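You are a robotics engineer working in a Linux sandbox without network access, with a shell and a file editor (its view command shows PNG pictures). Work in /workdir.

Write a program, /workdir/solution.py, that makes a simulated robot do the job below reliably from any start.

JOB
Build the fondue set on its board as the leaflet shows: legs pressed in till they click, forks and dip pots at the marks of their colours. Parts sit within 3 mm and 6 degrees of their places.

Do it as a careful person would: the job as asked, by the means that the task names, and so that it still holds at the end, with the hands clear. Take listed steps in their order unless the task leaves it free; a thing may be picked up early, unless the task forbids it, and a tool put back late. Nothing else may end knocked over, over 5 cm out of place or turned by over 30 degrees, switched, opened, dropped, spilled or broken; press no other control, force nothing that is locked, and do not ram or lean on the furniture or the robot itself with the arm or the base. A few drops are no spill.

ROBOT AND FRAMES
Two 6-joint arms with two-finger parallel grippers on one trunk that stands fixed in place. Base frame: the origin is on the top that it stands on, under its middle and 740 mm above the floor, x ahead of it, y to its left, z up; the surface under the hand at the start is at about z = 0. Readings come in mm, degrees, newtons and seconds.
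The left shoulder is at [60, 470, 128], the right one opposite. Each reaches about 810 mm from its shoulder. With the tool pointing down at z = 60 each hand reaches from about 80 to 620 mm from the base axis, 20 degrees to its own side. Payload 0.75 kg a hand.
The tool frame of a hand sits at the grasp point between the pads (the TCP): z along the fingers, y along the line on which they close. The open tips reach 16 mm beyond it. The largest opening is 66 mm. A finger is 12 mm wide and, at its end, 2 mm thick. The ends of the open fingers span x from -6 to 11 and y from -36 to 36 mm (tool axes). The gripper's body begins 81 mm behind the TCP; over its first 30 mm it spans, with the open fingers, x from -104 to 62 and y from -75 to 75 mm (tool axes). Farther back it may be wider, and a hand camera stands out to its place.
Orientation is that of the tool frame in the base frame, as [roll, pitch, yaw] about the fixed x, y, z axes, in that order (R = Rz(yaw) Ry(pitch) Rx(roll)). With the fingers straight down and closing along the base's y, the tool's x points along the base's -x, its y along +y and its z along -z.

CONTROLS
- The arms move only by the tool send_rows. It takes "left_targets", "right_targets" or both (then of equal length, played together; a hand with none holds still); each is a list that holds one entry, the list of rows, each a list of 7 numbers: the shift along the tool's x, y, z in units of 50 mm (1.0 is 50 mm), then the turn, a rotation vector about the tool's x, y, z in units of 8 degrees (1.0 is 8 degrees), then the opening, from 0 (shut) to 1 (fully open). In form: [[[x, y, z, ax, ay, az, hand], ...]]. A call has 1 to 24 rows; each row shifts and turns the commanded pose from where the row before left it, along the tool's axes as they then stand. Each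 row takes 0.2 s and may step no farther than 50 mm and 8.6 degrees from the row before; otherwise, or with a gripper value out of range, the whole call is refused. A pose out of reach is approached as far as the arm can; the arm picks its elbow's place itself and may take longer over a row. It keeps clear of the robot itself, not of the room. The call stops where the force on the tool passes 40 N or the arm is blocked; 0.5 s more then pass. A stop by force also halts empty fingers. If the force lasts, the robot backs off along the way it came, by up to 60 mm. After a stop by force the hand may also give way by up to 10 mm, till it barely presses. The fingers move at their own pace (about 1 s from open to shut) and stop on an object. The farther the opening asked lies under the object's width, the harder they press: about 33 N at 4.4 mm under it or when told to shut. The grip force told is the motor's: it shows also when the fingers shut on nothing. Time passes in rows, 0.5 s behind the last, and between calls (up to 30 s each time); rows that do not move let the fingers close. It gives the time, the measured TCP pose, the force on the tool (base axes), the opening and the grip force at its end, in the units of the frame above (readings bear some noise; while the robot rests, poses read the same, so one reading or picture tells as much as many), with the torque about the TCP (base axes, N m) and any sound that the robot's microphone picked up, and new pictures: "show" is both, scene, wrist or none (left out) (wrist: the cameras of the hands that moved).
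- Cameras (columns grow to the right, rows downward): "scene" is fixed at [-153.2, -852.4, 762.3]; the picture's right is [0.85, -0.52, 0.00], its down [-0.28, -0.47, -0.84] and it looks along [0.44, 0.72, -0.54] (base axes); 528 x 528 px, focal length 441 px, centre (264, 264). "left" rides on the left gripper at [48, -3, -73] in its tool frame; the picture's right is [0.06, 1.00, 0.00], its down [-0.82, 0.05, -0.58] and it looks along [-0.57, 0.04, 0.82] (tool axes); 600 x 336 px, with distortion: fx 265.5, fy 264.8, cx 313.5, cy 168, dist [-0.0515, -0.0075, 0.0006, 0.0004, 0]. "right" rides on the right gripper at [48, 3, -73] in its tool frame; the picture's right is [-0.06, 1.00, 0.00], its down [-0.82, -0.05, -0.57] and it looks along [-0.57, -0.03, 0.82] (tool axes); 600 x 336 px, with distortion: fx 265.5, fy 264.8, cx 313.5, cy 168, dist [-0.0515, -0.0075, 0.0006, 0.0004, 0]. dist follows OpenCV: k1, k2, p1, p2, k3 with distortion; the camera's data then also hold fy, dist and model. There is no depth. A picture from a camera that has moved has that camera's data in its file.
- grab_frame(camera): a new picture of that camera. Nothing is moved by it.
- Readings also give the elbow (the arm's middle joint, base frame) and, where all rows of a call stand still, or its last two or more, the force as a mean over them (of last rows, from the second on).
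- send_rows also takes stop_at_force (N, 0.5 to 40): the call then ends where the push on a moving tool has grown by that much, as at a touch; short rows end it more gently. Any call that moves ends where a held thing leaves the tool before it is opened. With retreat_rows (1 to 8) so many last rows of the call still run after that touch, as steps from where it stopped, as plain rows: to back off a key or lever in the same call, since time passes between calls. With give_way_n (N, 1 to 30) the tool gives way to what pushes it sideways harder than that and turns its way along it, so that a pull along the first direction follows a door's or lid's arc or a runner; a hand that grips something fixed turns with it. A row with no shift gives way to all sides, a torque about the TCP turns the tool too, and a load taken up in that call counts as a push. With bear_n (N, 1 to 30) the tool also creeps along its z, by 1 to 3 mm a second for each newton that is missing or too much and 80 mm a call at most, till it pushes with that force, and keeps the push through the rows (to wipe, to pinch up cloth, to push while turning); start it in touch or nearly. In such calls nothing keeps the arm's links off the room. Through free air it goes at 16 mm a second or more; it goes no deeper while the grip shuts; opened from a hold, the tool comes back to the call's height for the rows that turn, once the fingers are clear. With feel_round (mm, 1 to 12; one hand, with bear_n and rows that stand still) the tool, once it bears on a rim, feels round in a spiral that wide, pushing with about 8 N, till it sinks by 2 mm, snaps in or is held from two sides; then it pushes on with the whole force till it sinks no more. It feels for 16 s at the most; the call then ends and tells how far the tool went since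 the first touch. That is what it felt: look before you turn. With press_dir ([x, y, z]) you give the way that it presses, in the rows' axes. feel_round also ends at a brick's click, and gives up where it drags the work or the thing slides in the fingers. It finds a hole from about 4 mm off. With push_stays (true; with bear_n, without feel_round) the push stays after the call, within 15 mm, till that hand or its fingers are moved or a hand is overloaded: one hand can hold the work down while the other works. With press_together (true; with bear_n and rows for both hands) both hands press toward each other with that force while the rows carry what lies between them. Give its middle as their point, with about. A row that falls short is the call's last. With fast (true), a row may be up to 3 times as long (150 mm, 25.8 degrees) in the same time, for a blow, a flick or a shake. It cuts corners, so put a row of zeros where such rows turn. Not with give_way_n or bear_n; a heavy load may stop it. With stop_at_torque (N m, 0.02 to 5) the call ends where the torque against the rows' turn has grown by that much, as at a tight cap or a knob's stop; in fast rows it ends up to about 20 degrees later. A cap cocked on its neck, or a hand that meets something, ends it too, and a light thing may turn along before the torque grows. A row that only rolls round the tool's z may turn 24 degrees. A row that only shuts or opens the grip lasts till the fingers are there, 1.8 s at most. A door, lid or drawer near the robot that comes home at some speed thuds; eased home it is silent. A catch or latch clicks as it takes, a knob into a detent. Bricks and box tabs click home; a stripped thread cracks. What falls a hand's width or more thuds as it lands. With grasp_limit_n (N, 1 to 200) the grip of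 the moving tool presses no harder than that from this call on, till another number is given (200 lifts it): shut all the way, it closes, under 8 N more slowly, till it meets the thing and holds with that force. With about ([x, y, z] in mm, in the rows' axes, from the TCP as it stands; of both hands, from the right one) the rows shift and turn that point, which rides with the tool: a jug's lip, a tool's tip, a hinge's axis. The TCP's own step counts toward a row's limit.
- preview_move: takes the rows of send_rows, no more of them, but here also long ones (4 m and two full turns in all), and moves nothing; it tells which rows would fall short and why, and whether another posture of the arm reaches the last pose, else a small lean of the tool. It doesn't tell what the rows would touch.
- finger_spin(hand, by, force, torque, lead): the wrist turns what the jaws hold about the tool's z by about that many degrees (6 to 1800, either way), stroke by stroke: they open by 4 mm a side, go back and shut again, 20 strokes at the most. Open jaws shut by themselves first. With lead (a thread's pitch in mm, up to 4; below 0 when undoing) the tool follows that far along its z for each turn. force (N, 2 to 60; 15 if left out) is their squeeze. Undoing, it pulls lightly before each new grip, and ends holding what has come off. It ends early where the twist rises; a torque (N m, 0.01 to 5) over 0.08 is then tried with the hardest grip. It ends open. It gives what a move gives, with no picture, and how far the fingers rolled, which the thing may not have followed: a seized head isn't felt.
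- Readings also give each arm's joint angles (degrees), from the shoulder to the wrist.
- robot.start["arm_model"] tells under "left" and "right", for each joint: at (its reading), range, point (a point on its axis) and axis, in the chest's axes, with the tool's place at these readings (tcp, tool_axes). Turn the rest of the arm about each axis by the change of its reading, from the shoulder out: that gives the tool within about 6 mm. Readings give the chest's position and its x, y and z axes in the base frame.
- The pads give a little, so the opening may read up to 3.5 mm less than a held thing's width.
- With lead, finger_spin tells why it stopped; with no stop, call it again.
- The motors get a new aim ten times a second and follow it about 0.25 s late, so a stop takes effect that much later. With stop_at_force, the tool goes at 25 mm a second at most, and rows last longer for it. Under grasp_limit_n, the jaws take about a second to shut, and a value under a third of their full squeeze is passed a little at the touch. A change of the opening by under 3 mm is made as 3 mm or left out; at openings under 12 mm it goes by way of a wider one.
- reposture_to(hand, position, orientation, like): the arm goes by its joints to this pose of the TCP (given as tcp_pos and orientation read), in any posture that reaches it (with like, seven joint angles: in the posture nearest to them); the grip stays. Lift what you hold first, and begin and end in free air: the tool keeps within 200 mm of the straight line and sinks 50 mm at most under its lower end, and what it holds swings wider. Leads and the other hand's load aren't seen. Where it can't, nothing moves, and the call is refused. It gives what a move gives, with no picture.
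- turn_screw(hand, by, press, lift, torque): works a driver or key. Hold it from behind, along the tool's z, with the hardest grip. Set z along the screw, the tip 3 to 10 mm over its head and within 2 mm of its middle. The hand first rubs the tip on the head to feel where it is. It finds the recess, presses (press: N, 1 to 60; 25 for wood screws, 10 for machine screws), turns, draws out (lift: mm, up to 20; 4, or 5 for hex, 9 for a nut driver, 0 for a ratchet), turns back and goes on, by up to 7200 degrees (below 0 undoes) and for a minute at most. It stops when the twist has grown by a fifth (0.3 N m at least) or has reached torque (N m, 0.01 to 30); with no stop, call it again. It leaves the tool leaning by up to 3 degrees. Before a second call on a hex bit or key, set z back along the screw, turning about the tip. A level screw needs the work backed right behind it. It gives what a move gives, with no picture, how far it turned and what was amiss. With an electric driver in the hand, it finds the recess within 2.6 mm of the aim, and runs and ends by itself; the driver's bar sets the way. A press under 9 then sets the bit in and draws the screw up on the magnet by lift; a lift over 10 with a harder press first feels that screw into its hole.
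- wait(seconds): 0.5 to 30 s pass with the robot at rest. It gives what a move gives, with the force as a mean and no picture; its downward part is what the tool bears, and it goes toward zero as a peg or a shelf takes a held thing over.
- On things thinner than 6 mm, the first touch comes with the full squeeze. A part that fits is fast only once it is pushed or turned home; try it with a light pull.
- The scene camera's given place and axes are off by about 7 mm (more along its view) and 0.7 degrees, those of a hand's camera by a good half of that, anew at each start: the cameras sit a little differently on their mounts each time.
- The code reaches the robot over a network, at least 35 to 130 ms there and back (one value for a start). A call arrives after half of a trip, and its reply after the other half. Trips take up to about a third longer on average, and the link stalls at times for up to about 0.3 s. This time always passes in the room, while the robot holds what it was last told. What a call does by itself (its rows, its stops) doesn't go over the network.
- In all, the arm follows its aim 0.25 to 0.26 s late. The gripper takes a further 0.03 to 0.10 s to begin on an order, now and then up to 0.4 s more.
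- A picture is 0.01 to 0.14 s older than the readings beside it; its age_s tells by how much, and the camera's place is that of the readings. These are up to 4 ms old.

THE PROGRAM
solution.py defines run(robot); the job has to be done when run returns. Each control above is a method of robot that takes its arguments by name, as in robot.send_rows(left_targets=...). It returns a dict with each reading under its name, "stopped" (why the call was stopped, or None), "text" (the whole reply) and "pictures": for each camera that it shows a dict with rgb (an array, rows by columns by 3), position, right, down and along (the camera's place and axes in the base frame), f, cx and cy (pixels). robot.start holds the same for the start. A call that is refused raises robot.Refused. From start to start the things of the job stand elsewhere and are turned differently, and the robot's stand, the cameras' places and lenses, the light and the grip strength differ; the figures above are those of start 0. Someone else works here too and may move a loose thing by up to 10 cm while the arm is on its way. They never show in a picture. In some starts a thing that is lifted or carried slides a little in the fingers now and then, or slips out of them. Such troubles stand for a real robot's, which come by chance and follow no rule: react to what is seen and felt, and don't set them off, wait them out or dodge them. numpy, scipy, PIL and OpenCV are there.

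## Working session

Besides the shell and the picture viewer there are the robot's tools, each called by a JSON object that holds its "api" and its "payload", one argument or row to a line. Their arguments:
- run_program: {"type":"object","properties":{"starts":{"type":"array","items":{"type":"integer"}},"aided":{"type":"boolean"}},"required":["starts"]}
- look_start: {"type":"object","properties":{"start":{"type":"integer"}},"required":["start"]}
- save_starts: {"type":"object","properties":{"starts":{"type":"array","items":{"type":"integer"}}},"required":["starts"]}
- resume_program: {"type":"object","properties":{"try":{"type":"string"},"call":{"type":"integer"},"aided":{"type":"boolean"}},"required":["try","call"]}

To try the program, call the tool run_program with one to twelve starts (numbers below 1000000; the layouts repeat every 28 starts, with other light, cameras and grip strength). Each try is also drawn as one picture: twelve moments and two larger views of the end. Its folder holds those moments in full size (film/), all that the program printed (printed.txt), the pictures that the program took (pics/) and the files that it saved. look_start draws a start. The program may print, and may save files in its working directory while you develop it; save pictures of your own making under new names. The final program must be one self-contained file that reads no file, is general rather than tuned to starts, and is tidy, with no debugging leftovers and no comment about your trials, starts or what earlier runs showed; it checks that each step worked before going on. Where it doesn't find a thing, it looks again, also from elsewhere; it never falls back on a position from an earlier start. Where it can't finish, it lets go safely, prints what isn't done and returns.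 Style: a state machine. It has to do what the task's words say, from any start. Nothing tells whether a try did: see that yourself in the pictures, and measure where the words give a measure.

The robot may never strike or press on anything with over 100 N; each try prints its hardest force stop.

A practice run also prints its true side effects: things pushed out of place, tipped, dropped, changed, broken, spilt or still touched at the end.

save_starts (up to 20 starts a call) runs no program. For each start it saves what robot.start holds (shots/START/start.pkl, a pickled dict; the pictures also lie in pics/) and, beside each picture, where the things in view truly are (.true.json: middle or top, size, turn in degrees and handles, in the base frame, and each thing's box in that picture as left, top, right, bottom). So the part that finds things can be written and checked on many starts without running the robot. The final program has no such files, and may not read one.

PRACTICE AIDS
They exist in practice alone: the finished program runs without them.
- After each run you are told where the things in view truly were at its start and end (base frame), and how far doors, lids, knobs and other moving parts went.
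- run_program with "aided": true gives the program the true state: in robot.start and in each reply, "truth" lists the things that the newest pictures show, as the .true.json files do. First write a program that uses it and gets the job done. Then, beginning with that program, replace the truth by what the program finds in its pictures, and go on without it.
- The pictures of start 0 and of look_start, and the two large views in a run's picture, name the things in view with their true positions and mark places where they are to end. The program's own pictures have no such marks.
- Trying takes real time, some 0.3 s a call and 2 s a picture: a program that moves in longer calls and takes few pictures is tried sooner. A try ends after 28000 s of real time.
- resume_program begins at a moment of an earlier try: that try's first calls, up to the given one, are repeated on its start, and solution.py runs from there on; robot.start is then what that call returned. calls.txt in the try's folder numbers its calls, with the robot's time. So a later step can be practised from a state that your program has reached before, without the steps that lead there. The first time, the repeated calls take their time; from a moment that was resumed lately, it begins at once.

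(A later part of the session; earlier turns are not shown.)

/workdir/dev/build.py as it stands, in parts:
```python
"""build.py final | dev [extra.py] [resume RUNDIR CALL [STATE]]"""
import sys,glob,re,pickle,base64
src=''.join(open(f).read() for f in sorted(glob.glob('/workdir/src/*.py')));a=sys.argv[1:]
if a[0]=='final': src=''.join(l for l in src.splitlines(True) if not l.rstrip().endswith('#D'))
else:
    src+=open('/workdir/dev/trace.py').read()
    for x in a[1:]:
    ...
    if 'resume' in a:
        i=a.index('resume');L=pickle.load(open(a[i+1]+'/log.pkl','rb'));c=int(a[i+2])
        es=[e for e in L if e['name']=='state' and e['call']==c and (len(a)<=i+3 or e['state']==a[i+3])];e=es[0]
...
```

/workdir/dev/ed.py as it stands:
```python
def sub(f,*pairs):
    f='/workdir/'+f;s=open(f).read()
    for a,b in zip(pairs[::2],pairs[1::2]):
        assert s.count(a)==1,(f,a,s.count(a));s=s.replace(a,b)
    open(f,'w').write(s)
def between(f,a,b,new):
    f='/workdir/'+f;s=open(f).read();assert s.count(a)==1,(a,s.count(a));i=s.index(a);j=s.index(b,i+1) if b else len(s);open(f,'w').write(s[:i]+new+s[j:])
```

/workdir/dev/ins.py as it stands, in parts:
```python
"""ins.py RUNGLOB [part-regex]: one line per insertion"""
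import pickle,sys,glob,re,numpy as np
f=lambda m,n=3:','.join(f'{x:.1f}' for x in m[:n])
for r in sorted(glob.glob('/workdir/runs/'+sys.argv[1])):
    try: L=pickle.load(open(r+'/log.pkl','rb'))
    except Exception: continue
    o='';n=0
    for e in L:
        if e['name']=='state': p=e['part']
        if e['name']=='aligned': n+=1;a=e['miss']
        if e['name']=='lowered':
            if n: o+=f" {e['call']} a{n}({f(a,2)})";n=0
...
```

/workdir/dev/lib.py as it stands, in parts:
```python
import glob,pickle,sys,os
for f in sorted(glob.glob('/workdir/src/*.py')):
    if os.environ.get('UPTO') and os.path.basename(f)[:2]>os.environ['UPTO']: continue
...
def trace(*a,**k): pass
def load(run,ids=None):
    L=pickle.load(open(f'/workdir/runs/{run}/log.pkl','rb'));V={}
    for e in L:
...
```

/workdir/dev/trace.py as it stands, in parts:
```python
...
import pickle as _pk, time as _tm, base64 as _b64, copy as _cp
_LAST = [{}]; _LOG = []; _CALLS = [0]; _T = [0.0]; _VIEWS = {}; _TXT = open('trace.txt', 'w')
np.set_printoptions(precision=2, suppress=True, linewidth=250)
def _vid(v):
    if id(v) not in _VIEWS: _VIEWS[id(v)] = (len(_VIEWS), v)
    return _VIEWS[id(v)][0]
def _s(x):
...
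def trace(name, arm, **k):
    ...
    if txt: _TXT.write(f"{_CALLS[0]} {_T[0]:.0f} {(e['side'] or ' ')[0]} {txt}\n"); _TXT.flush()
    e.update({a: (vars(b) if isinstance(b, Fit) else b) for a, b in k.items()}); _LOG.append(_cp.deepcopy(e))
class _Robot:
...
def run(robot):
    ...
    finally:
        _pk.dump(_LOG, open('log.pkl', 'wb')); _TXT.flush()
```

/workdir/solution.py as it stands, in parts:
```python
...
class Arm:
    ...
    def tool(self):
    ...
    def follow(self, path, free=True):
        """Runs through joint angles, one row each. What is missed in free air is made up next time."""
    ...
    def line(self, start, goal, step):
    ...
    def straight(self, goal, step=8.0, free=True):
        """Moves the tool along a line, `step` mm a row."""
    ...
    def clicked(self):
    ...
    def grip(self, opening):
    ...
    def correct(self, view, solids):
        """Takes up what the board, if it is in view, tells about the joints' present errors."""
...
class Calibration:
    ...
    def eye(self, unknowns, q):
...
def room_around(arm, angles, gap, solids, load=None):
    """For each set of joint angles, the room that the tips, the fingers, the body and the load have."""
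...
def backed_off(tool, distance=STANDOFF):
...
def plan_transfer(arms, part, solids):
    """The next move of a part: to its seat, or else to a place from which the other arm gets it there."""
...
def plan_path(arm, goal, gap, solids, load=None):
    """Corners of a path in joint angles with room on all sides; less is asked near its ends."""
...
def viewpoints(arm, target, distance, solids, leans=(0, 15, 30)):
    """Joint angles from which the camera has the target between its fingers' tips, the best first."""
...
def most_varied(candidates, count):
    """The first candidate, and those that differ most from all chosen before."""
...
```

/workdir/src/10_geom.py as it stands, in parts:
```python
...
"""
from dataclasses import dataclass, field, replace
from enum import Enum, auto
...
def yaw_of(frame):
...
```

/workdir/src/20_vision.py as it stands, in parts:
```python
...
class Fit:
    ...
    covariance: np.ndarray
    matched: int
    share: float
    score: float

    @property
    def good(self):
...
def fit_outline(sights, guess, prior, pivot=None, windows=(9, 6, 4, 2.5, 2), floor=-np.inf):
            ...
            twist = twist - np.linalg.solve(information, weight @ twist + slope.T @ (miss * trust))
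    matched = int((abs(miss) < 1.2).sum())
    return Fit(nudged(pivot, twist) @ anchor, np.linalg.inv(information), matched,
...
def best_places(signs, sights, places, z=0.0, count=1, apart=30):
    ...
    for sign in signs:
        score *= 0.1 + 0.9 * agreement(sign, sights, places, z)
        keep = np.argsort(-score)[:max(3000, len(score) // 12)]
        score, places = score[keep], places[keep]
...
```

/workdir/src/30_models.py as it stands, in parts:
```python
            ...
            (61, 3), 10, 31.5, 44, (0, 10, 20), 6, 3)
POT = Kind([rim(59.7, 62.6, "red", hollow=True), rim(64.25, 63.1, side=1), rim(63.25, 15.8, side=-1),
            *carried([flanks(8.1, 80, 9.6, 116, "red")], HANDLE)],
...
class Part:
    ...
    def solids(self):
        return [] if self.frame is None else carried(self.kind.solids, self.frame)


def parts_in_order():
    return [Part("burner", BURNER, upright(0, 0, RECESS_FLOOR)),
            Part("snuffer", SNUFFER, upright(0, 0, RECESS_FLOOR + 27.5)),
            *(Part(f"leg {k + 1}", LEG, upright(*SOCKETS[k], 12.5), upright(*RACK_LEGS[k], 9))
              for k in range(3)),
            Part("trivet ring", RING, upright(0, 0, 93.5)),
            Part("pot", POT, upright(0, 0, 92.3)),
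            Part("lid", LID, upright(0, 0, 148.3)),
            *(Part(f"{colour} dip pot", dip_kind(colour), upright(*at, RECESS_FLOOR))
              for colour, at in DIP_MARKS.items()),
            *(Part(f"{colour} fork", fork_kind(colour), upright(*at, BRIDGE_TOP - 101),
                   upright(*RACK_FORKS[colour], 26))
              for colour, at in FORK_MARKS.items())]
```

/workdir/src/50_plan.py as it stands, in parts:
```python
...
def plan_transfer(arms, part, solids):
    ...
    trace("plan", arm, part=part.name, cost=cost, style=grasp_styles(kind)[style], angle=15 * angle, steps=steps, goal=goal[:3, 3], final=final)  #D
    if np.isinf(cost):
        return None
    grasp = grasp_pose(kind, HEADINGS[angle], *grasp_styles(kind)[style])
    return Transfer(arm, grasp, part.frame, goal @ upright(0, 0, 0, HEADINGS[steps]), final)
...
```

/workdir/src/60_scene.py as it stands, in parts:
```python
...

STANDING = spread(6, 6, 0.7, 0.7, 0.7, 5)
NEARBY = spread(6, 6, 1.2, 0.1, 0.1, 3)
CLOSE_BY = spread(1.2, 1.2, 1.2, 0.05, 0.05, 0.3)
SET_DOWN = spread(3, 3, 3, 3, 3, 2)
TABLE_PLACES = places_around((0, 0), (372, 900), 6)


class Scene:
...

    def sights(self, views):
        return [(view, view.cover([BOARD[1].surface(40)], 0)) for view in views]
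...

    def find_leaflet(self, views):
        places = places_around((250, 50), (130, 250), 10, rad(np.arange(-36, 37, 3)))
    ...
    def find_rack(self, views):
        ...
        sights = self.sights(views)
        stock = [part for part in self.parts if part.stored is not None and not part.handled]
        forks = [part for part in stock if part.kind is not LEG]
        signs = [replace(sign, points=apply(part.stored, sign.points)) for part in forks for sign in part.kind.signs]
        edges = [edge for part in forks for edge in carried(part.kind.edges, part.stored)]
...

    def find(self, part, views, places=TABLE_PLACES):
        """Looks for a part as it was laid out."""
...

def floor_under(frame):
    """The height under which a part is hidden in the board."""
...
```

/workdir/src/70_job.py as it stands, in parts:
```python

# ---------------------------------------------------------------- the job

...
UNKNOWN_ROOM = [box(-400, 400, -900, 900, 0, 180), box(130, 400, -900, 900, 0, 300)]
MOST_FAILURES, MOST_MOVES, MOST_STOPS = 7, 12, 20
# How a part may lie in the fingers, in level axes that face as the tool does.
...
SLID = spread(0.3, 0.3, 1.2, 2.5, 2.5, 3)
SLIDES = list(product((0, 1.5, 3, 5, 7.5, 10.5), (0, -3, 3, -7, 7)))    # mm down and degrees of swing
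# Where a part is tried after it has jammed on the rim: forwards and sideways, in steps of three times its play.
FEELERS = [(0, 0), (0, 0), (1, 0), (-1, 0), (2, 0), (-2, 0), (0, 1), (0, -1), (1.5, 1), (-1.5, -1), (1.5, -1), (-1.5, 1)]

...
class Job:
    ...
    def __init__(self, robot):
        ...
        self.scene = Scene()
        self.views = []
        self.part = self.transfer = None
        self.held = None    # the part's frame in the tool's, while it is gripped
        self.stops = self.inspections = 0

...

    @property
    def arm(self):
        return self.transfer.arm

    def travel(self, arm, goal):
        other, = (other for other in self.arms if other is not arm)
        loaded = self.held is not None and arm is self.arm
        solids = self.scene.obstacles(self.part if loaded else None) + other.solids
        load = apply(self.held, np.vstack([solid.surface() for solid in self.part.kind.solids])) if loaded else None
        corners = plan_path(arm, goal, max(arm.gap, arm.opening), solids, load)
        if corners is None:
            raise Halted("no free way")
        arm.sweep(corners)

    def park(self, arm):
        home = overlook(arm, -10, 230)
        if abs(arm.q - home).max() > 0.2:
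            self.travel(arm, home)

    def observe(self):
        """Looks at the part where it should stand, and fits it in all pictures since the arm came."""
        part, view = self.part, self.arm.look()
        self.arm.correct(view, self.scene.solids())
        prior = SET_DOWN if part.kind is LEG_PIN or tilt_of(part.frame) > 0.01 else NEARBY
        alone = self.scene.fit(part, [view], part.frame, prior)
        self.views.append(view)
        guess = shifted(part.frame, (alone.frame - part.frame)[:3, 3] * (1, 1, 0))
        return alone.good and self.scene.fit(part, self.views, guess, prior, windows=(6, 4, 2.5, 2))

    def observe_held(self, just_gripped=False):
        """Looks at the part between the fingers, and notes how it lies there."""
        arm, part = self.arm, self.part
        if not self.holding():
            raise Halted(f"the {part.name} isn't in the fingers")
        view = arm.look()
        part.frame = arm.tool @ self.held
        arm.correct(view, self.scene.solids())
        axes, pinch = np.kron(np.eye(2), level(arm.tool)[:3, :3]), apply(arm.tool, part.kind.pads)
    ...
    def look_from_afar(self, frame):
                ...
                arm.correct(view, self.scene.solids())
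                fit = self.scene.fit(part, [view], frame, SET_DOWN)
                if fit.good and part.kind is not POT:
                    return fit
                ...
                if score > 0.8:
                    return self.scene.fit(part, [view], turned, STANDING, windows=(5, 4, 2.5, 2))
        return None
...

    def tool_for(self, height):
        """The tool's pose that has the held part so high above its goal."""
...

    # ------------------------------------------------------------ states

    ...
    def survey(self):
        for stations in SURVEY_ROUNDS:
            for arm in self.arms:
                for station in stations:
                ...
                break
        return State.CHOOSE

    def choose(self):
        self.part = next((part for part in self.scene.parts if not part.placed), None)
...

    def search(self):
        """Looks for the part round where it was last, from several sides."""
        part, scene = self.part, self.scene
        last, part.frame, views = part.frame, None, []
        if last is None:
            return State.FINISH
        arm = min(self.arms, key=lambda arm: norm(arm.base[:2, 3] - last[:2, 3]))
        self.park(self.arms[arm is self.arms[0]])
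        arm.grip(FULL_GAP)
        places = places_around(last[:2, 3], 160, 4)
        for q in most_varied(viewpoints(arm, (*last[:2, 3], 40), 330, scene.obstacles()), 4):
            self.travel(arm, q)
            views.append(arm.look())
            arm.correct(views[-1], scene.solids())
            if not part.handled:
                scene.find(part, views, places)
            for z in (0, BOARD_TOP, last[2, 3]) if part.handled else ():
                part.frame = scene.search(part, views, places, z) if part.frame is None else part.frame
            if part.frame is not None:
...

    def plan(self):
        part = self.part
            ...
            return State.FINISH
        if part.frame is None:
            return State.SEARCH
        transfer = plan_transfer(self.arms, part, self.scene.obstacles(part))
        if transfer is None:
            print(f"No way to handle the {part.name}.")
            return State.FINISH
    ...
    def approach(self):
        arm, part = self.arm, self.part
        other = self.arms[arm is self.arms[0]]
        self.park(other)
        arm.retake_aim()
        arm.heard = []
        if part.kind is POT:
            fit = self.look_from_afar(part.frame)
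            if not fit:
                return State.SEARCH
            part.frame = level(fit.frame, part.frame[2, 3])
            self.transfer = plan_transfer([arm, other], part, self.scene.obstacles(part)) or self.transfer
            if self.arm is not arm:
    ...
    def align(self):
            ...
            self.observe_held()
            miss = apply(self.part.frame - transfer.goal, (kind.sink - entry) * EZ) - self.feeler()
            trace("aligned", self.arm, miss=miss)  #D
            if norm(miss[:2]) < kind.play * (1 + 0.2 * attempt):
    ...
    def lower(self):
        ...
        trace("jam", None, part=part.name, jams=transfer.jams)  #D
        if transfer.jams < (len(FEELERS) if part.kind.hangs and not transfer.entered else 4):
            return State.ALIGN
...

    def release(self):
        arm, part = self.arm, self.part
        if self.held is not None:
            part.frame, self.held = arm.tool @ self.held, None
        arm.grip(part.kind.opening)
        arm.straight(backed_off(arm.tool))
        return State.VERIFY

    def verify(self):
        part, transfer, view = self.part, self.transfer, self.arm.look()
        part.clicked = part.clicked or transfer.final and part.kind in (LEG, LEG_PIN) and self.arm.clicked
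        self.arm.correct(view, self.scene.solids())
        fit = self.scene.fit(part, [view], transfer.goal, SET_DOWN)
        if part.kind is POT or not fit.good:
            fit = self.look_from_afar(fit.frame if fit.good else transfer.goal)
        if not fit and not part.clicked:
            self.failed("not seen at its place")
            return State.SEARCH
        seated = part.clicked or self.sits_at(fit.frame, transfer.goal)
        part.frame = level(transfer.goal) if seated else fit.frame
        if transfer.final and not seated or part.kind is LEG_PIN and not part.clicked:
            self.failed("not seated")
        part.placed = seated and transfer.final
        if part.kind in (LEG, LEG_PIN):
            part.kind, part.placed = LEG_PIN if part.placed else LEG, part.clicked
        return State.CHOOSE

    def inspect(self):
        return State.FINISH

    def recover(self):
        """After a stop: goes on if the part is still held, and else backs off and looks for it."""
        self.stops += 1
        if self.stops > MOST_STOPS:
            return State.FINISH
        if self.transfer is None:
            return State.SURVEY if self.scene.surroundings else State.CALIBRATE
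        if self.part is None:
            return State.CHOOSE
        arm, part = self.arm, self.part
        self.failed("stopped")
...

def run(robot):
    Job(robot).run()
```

```bash
cd /workdir && export OMP_NUM_THREADS=1 OPENBLAS_NUM_THREADS=1; cp -r src tmp/src_021; cat > /tmp/e.py <<'E'
import sys;sys.path.insert(0,'/workdir/dev')
from ed import *
J='src/70_job.py';S='src/60_scene.py'
sub('src/20_vision.py','''        score *= 0.1 + 0.9 * agreement(sign, sights, places, z)
''','''        batches = np.array_split(places, len(places) // 4000 + 1)
        score *= 0.1 + 0.9 * np.concatenate([agreement(sign, sights, batch, z) for batch in batches])
''')
between(S,'STANDING = ','TABLE_PLACES','''STANDING = spread(6, 6, 0.7, 0.7, 0.7, 5)
NEARBY = spread(6, 6, 1.2, 0.1, 0.1, 3)
CLOSE_BY = spread(1.2, 1.2, 1.2, 0.05, 0.05, 0.3)
LEVEL = spread(3, 3, 0.3, 0.2, 0.2, 3)
ASKEW = spread(3, 3, 3, 3, 3, 3)
STUCK = spread(3, 3, 6, 0.2, 0.2, 3)
''')
between(S,'    def sights(self','    def find_leaflet','''    def resting(self, part, views, frame):
        """Fits a part as resting level at the frame's height, unless it clearly doesn't."""
        other, snug = (self.fit(part, views, frame, prior) for prior in (STUCK if part.kind.hangs else ASKEW, LEVEL))
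        return snug if snug.score > 0.78 * other.score else other

    def sights(self, views):
        return [(view, view.cover([BOARD[1].surface(40)], 0)) for view in views]

    def heights(self, part, places):
        """The top of whatever the part would stand on at each place."""
        heights = np.zeros(len(places))
        for solid in self.obstacles(part):
            distances = solid.distance(np.c_[places[:, :2], np.full(len(places), solid.frame[2, 3])].T)
            heights = np.maximum(heights, solid.top * (distances < 0.4 * part.kind.solids[0].half[0]))
        return heights

    def confirm(self, part, views, candidates):
        """The frame of the part if its outline shows at one of the (score, frame) candidates."""
        found, sights = [], self.sights(views)
        for score, guess in candidates:
            middle = apply(guess, part.kind.pinch[1] * EZ)
            near = sorted((view for view, mask in sights if shows(view, view.hidden if part.kind.hangs else mask, middle)),
                          key=lambda view: norm(view.eye[:3, 3] - middle))[:3]
            if score > 0.5 and near:
                frame = upright(*self.fit(part, near, guess).frame[:2, 3], guess[2, 3])
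                if part.kind is RING:
                    frame = frame @ upright(0, 0, 0, ring_yaw(near, frame))
                if part.kind is POT:
                    frame = handle_search(views, frame)[1]
                fit = self.resting(part, near, frame) if part.handled else self.fit(part, near, frame, windows=(5, 4, 2.5, 2))
                trace("cand", None, part=part.name, score=score, fit=fit)  #D
                if fit.matched > 25 and fit.share > 0.45:
                    found.append((score * fit.share, fit.frame if part.handled else level(fit.frame, guess[2, 3])))
        return max(found, key=lambda entry: entry[0])[1] if found else None

''')
between(S,'    def find(self, part','def floor_under','''    def find_on_table(self, part, views):
        on_stand = part.kind is RING and not part.handled
        places = TABLE_PLACES[self.heights(part, TABLE_PLACES) <= RING_STAND_TOP * on_stand]
        candidates = best_places(part.kind.signs, self.sights(views), places, RING_STAND_TOP * on_stand, 3)
        part.frame = self.confirm(part, views, candidates)
        if on_stand and part.frame is not None:
            self.fixtures["stand"] = carried(RING_STAND, level(part.frame, 0))

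    def find_near(self, part, views, last):
        """Looks for a part at its last place, in its seat, and on whatever there is around."""
        candidates = [(1, level(frame)) for frame in [last] + [part.seat] * part.handled]
        if not part.kind.hangs and part.kind is not LEG_PIN:
            places = places_around(last[:2, 3], 180, 4)
            heights = self.heights(part, places)
            for z in np.unique(heights[heights < 170]):
                candidates += best_places(part.kind.signs, self.sights(views), places[heights == z], z, 3)
        part.frame = self.confirm(part, views, candidates)
        if part.frame is None and part.in_rack:
            self.find_rack(views)

    def find_all(self, views):
        """Looks for whatever is still missing. Tells whether all has been found."""
        if "leaflet" not in self.fixtures:
            self.find_leaflet(views)
        if any(part.in_rack and part.frame is None for part in self.parts):
            self.find_rack(views)
        for part in sorted(self.parts, key=lambda part: part.kind is BURNER):
            if part.frame is None and part.stored is None:
                self.find_on_table(part, views)
        return "leaflet" in self.fixtures and all(part.frame is not None for part in self.parts)


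''')
sub(S,'if part.stored is not None and not part.handled]','if part.in_rack]',
'''        signs = [replace(sign, points=apply(part.stored''','''        if len(forks) < 2:
            return
        signs = [replace(sign, points=apply(part.stored''')
sub('src/30_models.py','''    @property
    def solids(self):
        return [] if self.frame''','''    @property
    def in_rack(self):
        return self.stored is not None and not self.handled

    @property
    def solids(self):
        return [] if self.frame''')
sub(J,'(0, 1.5, 3, 5, 7.5, 10.5), (0, -3, 3, -7, 7)))','(0, 1.5, 3, 5, 7.5, 10.5, 14, -3, -7), (0, -3, 3, -7, 7)))',
'FEELERS = [(0, 0), (0, 0), (1, 0), (-1, 0), (2, 0), (-2, 0), (0, 1), (0, -1),','FEELERS = [(0, 0), (0, 0), (1, 0), (-1, 0), (0, 1), (0, -1), (2, 0), (-2, 0),',
'prior = SET_DOWN if part.kind is LEG_PIN','prior = ASKEW if part.kind is LEG_PIN',
'''fit = self.scene.fit(part, [view], frame, SET_DOWN)
                if fit.good and''','''fit = self.scene.resting(part, [view], frame)
                if fit.good and''',
'return self.scene.fit(part, [view], turned, STANDING, windows=(5, 4, 2.5, 2))','return self.scene.resting(part, [view], turned)',
'''            miss = apply(self.part.frame - transfer.goal, (kind.sink - entry) * EZ) - self.feeler()
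''','''            miss = apply(self.part.frame - self.target, (kind.sink - entry) * EZ)
''','not transfer.entered else 4)','not transfer.entered else 6)',
'''            part.frame = level(fit.frame, part.frame[2, 3])
''','''            part.frame = fit.frame if part.handled else level(fit.frame, part.frame[2, 3])
''')
between(J,'    def tool_for(self','    # ------------------------------------------------------------ states','''    @property
    def target(self):
        """The held part's goal or, after a jam, the next place beside it. The ring is tried turned."""
        forwards, sideways = 3 * self.part.kind.play * np.array(FEELERS[self.transfer.jams])
        goal, axes = self.transfer.goal, level(self.arm.tool)[:3, :3]
        if self.part.kind is RING:
            return nudged(goal, np.r_[axes @ (0, sideways, 0), rad(forwards) * EZ])
        return shifted(goal, axes @ (forwards, sideways, 0))

    def tool_for(self, height):
        """The tool's pose that has the held part so high above its target."""
        return shifted(self.target, height * EZ) @ inverse(self.held)

    def put_back(self):
        self.transfer = replace(self.transfer, goal=self.transfer.origin, final=False)
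        return State.LIFT

    def let_go(self):
        arm, part = self.arm, self.part
        if self.held is not None:
            part.frame, self.held = arm.tool @ self.held, None
        arm.grip(part.kind.opening)
        if arm.tool[2, 3] < 230:
            arm.straight(backed_off(arm.tool))

    def set_down(self):
        """Lowers the held part onto whatever lies under it."""
        arm = self.arm
        path = arm.line(arm.tool, shifted(arm.tool, -arm.tool[2, 3] * EZ), 3)
        room = room_around(arm, path, arm.gap, self.scene.obstacles(self.part), self.load).min(1)
        arm.follow(path[:np.argmax(room < 1) + 1], free=False)

''')
sub(J,'''        load = apply(self.held, np.vstack([solid.surface() for solid in self.part.kind.solids])) if loaded else None
        corners = plan_path(arm, goal, max(arm.gap, arm.opening), solids, load)
''','''        corners = plan_path(arm, goal, max(arm.gap, arm.opening), solids, self.load if loaded else None)
''','''    def travel(self, arm, goal):
        other, = (other for other in self.arms if other is not arm)
''','''    @property
    def load(self):
        """Points on the held part, in the tool's frame."""
        return apply(self.held, np.vstack([solid.surface() for solid in self.part.kind.solids]))

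    def other(self, arm):
        return self.arms[arm is self.arms[0]]

    def nearest(self, frame):
        """The arm nearest to a frame, with the other one out of its way."""
        arm = min(self.arms, key=lambda arm: norm((arm.base - frame)[:2, 3]))
        self.park(self.other(arm))
        arm.grip(FULL_GAP)
        return arm

    def look(self, arm):
        view = arm.look()
        arm.correct(view, self.scene.solids())
        return view

    def travel(self, arm, goal):
''','+ other.solids','+ self.other(arm).solids',
'''        part, view = self.part, self.arm.look()
        self.arm.correct(view, self.scene.solids())
''','''        part, view = self.part, self.look(self.arm)
''','''                view = arm.look()
                arm.correct(view, self.scene.solids())
''','''                view = self.look(arm)
''','''        view = arm.look()
        arm.correct(view, self.scene.solids())
        close = self.scene.fit(part, [view], ''','''        close = self.scene.fit(part, [self.look(arm)], ''',
'''        other = self.arms[arm is self.arms[0]]
        self.park(other)
''','''        self.park(self.other(arm))
''','plan_transfer([arm, other], part','plan_transfer(self.arms, part',
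'''        for stations in SURVEY_ROUNDS:
''','''        """Looks over the table, from more and more places, till all is found."""
        for arm in self.arms:
            self.park(arm)
            arm.grip(FULL_GAP)
        for stations in SURVEY_ROUNDS:
''','''                break
        return State.CHOOSE
''','''                break
        self.views = []
        return State.CHOOSE
''','''        if part.frame is None:
            return State.SEARCH
''','''        if part.frame is None:
            part.failures += 3
            self.views = []
            return State.SURVEY
''')
between(J,'    def search(self):','    def plan(self):','''    def search(self):
        """Looks for the part round where it was last, from several sides."""
        part, views = self.part, []
        last, part.frame = part.frame, None
        if last is None:
            return State.PLAN
        arm = self.nearest(last)
        for q in most_varied(viewpoints(arm, (*last[:2, 3], 40 + part.kind.hangs), 330, self.scene.obstacles()), 4):
            self.travel(arm, q)
            views.append(self.look(arm))
            self.scene.find_near(part, views, last)
            if part.frame is not None and (len(views) > 1 or not part.handled):
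                break
        if part.frame is not None:
            part.settle(part.frame)
        return State.CHOOSE

''')
between(J,'    def release(self):','def run(robot)','''    def release(self):
        self.let_go()
        return State.VERIFY

    def verify(self):
        part, kind, transfer = self.part, self.part.kind, self.transfer
        part.clicked = transfer.final and kind in (LEG, LEG_PIN) and self.arm.clicked
        fit = self.scene.resting(part, [self.look(self.arm)], transfer.goal)
        if kind is POT or not fit.good:
            fit = self.look_from_afar(fit.frame if fit.good else transfer.goal)
        if not fit and not part.clicked:
            self.failed("not seen at its place")
            return State.SEARCH
        trace("verify", None, part=part.name, miss=np.r_[apply(fit.frame - transfer.goal, kind.pinch[1] * EZ), deg(twist_between(transfer.goal, fit.frame)[3:])] if fit else np.zeros(6), heard=self.arm.heard)  #D
        part.settle(fit.frame if fit else part.seat)
        if transfer.final and not part.placed and part.kind is kind:
            self.failed("not seated")
        return State.CHOOSE

    def inspect(self):
        """Looks at the finished set. What seems to have left its seat is looked for and done again."""
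        self.inspections += 1
        parts = self.scene.parts
        for group in (parts[-10:-9], parts[-9:-6], parts[-6:]) if self.inspections <= MOST_INSPECTIONS else ():
            middle = np.mean([apply(part.seat, part.kind.pinch[1] * EZ) for part in group], 0)
            arm = self.nearest(pose(middle))
            for q in viewpoints(arm, middle, 240, self.scene.obstacles())[:1]:
                self.travel(arm, q)
                view = self.look(arm)
                for part in group:
                    fit = self.scene.resting(part, [view], part.seat)
                    trace("inspect", None, part=part.name, fit=fit, miss=apply(fit.frame - part.seat, part.kind.pinch[1] * EZ))  #D
                    if fit.shown > 25 and not (fit.share > 0.35 and part.sits_at(fit.frame, 4)):
                        self.part, part.placed = part, False
                        return State.SEARCH
        return State.FINISH

    def recover(self):
        """After a stop: goes on if the part is still held, and else backs off and looks for it."""
        self.stops += 1
        if self.stops > MOST_STOPS:
            return State.FINISH
        if self.part is None or self.transfer is None:
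            return State.CHOOSE if self.scene.surroundings else State.CALIBRATE
        self.failed("stopped")
        if self.holding():
            self.observe_held()
            return State.LIFT if self.part.failures % 3 else self.put_back()
        self.let_go()
        return State.SEARCH

    def finish(self):
        for part in self.scene.parts:
            if not part.placed:
                print(f"Not done: the {part.name} isn't in its place.")
        if self.part is not None and not self.part.placed and self.held is None and self.part.failures < 99:  #D
            i = self.scene.parts.index(self.part); self.part.failures = 99  #D
            for p in self.scene.parts[i:max(i + 1, 8)]: p.placed = True  #D
            self.inspections = 9; return State.CHOOSE  #D
        if self.held is not None:
            with suppress(Halted):
                self.set_down()
            self.let_go()
        for arm in self.arms:
            with suppress(Halted):
                self.park(arm)


''')
sub(J,'MOST_FAILURES, MOST_MOVES, MOST_STOPS = 7, 12, 20','MOST_FAILURES, MOST_MOVES, MOST_STOPS, MOST_INSPECTIONS = 7, 12, 20, 3')
sub('src/10_geom.py','from dataclasses import','from contextlib import suppress\nfrom dataclasses import')
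sub('src/30_models.py','''carried(self.kind.solids, self.frame)
''','''carried(self.kind.solids, self.frame)

    def sits_at(self, frame, tolerance):
        """Whether the part, found at this frame, is in its seat."""
        miss = apply(frame - self.seat, self.kind.pinch[1] * EZ)
        return (norm(miss[:2]) < tolerance and abs(miss[2]) < 3.5 and tilt_of(frame) < rad(4)
                and (self.kind is not POT or abs(yaw_of(frame)) < rad(4)))

    def settle(self, frame):
        """Notes where the part has come to rest. A leg in its socket is done only once it has clicked."""
        is_leg = self.kind in (LEG, LEG_PIN)
        self.placed = self.clicked or self.sits_at(frame, 4 if is_leg else min(2.1 + 0.3 * self.failures, 2.8))
        self.frame = self.seat if self.placed else frame
        if is_leg:
            self.kind, self.placed = LEG_PIN if self.placed else LEG, self.clicked
''')
sub('src/20_vision.py','''    matched: int
    share: float
    score: float

''','''    shown: int      # how many points of the outline should be in view
    matched: int
    score: float

    @property
    def share(self):
        return self.matched / max(self.shown, 1)

''')
between('src/20_vision.py','    matched = int((abs(miss)','# ------','''    return Fit(nudged(pivot, twist) @ anchor, np.linalg.inv(information), sum(len(entry[1]) for entry in seen),
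               int((abs(miss) < 1.2).sum()), np.exp(-miss ** 2 / 2).sum())


''')
T='dev/trace.py'
sub(T,'''    if id(v) not in _VIEWS: _VIEWS[id(v)] = (len(_VIEWS), v)
    return _VIEWS[id(v)][0]''','''    if not hasattr(v, 'vid'): v.vid = len(_VIEWS); _VIEWS[v.vid] = 1
    return v.vid''','_LOG = [];',"_LOG = open('log.pkl', 'wb');",'_LOG.append(_cp.deepcopy(e))','_pk.dump(e, _LOG); _LOG.flush()',
"_pk.dump(_LOG, open('log.pkl', 'wb')); _TXT.flush()","import resource; _TXT.write(f'rss {resource.getrusage(0).ru_maxrss // 1000} MB cpu {_tm.process_time():.0f}\\n'); _TXT.flush()",
"(vars(b) if isinstance(b, Fit) else b)","(dict(vars(b), share=b.share) if isinstance(b, Fit) else b)")
open('/workdir/dev/rl.py','w').write('''import pickle
def rl(p):
    L=[]
    with open(p,'rb') as f:
        while True:
            try: e=pickle.load(f)
            except Exception: return L
            if isinstance(e,list): return e
            L.append(e)
''')
sub('dev/lib.py',"L=pickle.load(open(f'/workdir/runs/{run}/log.pkl','rb'))","L=rl(f'/workdir/runs/{run}/log.pkl')",'import glob,pickle,sys,os','import glob,pickle,sys,os\nfrom rl import rl')
sub('dev/ins.py',"L=pickle.load(open(r+'/log.pkl','rb'))","L=rl(r+'/log.pkl')","import pickle,sys,glob,re,numpy as np","import pickle,sys,glob,re,numpy as np\nfrom rl import rl")
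sub('dev/build.py',"L=pickle.load(open(a[i+1]+'/log.pkl','rb'))","L=rl(a[i+1]+'/log.pkl')","import sys,glob,re,pickle,base64","import sys,glob,re,pickle,base64\nfrom rl import rl")
E
python3 /tmp/e.py && python3 dev/build.py dev && python3 -m pyflakes solution.py 2>&1 | head; grep -n "SET_DOWN\|\.search(\|scene.find(" src/*.py
```

```text
1878 lines
python3.13: No module named pyflakes
```

```bash
cd /workdir && export OMP_NUM_THREADS=1 OPENBLAS_NUM_THREADS=1; cat > /tmp/e.py <<'E'
import sys;sys.path.insert(0,'/workdir/dev')
from ed import *
J='src/70_job.py'
sub(J,'''        self.park(self.other(arm))
        arm.grip(FULL_GAP)
        return arm
''','''        self.park(self.other(arm))
        return arm
''','''    def travel(self, arm, goal):
''','''    def look_from(self, arm, q):
        self.travel(arm, q)
        arm.grip(FULL_GAP)
        return self.look(arm)

    def travel(self, arm, goal):
''','''        arm, part = self.arm, self.part
        arm.grip(FULL_GAP)
''','''        arm, part = self.arm, self.part
''','''                self.travel(arm, q)
                view = self.look(arm)
                fit = self.scene.resting(part, [view], frame)
''','''                view = self.look_from(arm, q)
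                fit = self.scene.resting(part, [view], frame)
''','''            self.travel(arm, q)
            views.append(self.look(arm))
''','''            views.append(self.look_from(arm, q))
''','''                self.travel(arm, q)
                view = self.look(arm)
                for part in group:
''','''                view = self.look_from(arm, q)
                for part in group:
''','''        parts = self.scene.parts
        for group in (parts[-10:-9], parts[-9:-6], parts[-6:]) if self.inspections <= MOST_INSPECTIONS else ():
''','''        for word in ("fork", "lid", "dip pot") if self.inspections <= MOST_INSPECTIONS else ():
            group = [part for part in self.scene.parts if part.name.endswith(word)]
''','''        part.clicked = transfer.final and kind in (LEG, LEG_PIN) and self.arm.clicked
''','','''            part.frame, self.held = arm.tool @ self.held, None
        arm.grip(part.kind.opening)
''','''            part.frame, self.held = arm.tool @ self.held, None
        part.clicked = part.kind in (LEG, LEG_PIN) and (part.clicked or self.transfer.final and arm.clicked)
        arm.grip(part.kind.opening)
''','''        if part.frame is not None:
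            part.settle(part.frame)
''','''        if part.frame is not None or part.clicked:
            part.settle(part.frame)
''','''        self.park(self.other(arm))
        arm.retake_aim()
        arm.heard = []
''','''        arm.heard = []
        self.park(self.other(arm))
        arm.retake_aim()
''')
sub('src/30_models.py','''POT = Kind(''','''LYING_RING = replace(RING, depth=16.5)      # off its rest, only the fingers' tips get beside it
POT = Kind(''')
sub('src/50_plan.py','''    if np.isinf(cost):
        return None
''','''    if np.isinf(cost):
        return plan_transfer(arms, replace(part, kind=LYING_RING), solids) if kind is RING else None
''')
E
python3 /tmp/e.py && python3 dev/build.py dev && cat > /tmp/r.py <<'E'
import sys;sys.path.insert(0,'/workdir/dev')
import lib,time,resource
from lib import *
# re-run the survey offline on logged views
for run in sys.argv[1:]:
    L=rl(f'runs/{run}/log.pkl');c=[e for e in L if e['name']=='state' and e['state']=='CHOOSE'][0];snap=pickle.loads(c['snap'])
    ids=[e['view'] for e in L if e['name']=='look' and e['call']<=c['call']][:];_,V=load(run,ids)
    eyes={}
    for e in L:
        if e['call']>c['call']: break
        if e['name']=='sight': eyes[e['view']]=e['eye']
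        if e['name']=='fit': eyes.update(zip(e['views'],e['eyes']))
    sv=[e for e in L if e['name']=='state' and e['state']=='SURVEY'][0]['call']
    views=[]
    for k,v in V.items():
        if k in eyes: v.eye=eyes[k]
        if v.e['call']>sv or k in eyes: views.append(v)
    S=Scene();S.surroundings=[Solid(**s) for s in snap['scene']['surroundings']];t=time.time();ok=S.find_all(views)
    print(run,ok,round(time.time()-t),[round(norm((p.frame-q['frame'])[:3,3]),1) if p.frame is not None else p.name for p,q in zip(S.parts,snap['parts']) if p.stored is None or p.name=='leg 1'],resource.getrusage(0).ru_maxrss//1000)
E
python3 /tmp/r.py 021_start56 021_start59 021_start62 021_start68 018_start30 018_start54 2>&1 | sed 's/np.float64//g'
```

```text
1879 lines
021_start56 True 14 [(0.0), (0.1), (0.0), (0.1), (0.0), (0.1), (0.0), (0.9), (0.6)] 423
021_start59 True 14 [(0.1), (0.1), (0.1), (0.2), (0.6), (0.1), (0.1), (0.8), (0.4)] 570
021_start62 True 14 [(0.1), (0.1), (0.0), (0.0), (1.0), (0.0), (0.0), (1.2), (0.1)] 744
021_start68 True 13 [(0.3), (0.2), (0.0), (0.0), (0.0), (0.1), (0.0), (0.0), (0.1)] 744
018_start30 True 15 [(0.4), (0.1), (0.0), (0.1), (0.1), (0.3), (0.1), (0.0), (0.2)] 744
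018_start54 True 13 [(0.0), (0.3), (0.0), (0.1), (0.4), (0.1), (0.1), (0.2), (0.3)] 744
```

```bash
cd /workdir; rm -rf runs/00[2-9]_*/pics runs/01[0-7]_*/pics
```

```text
(no output)
```

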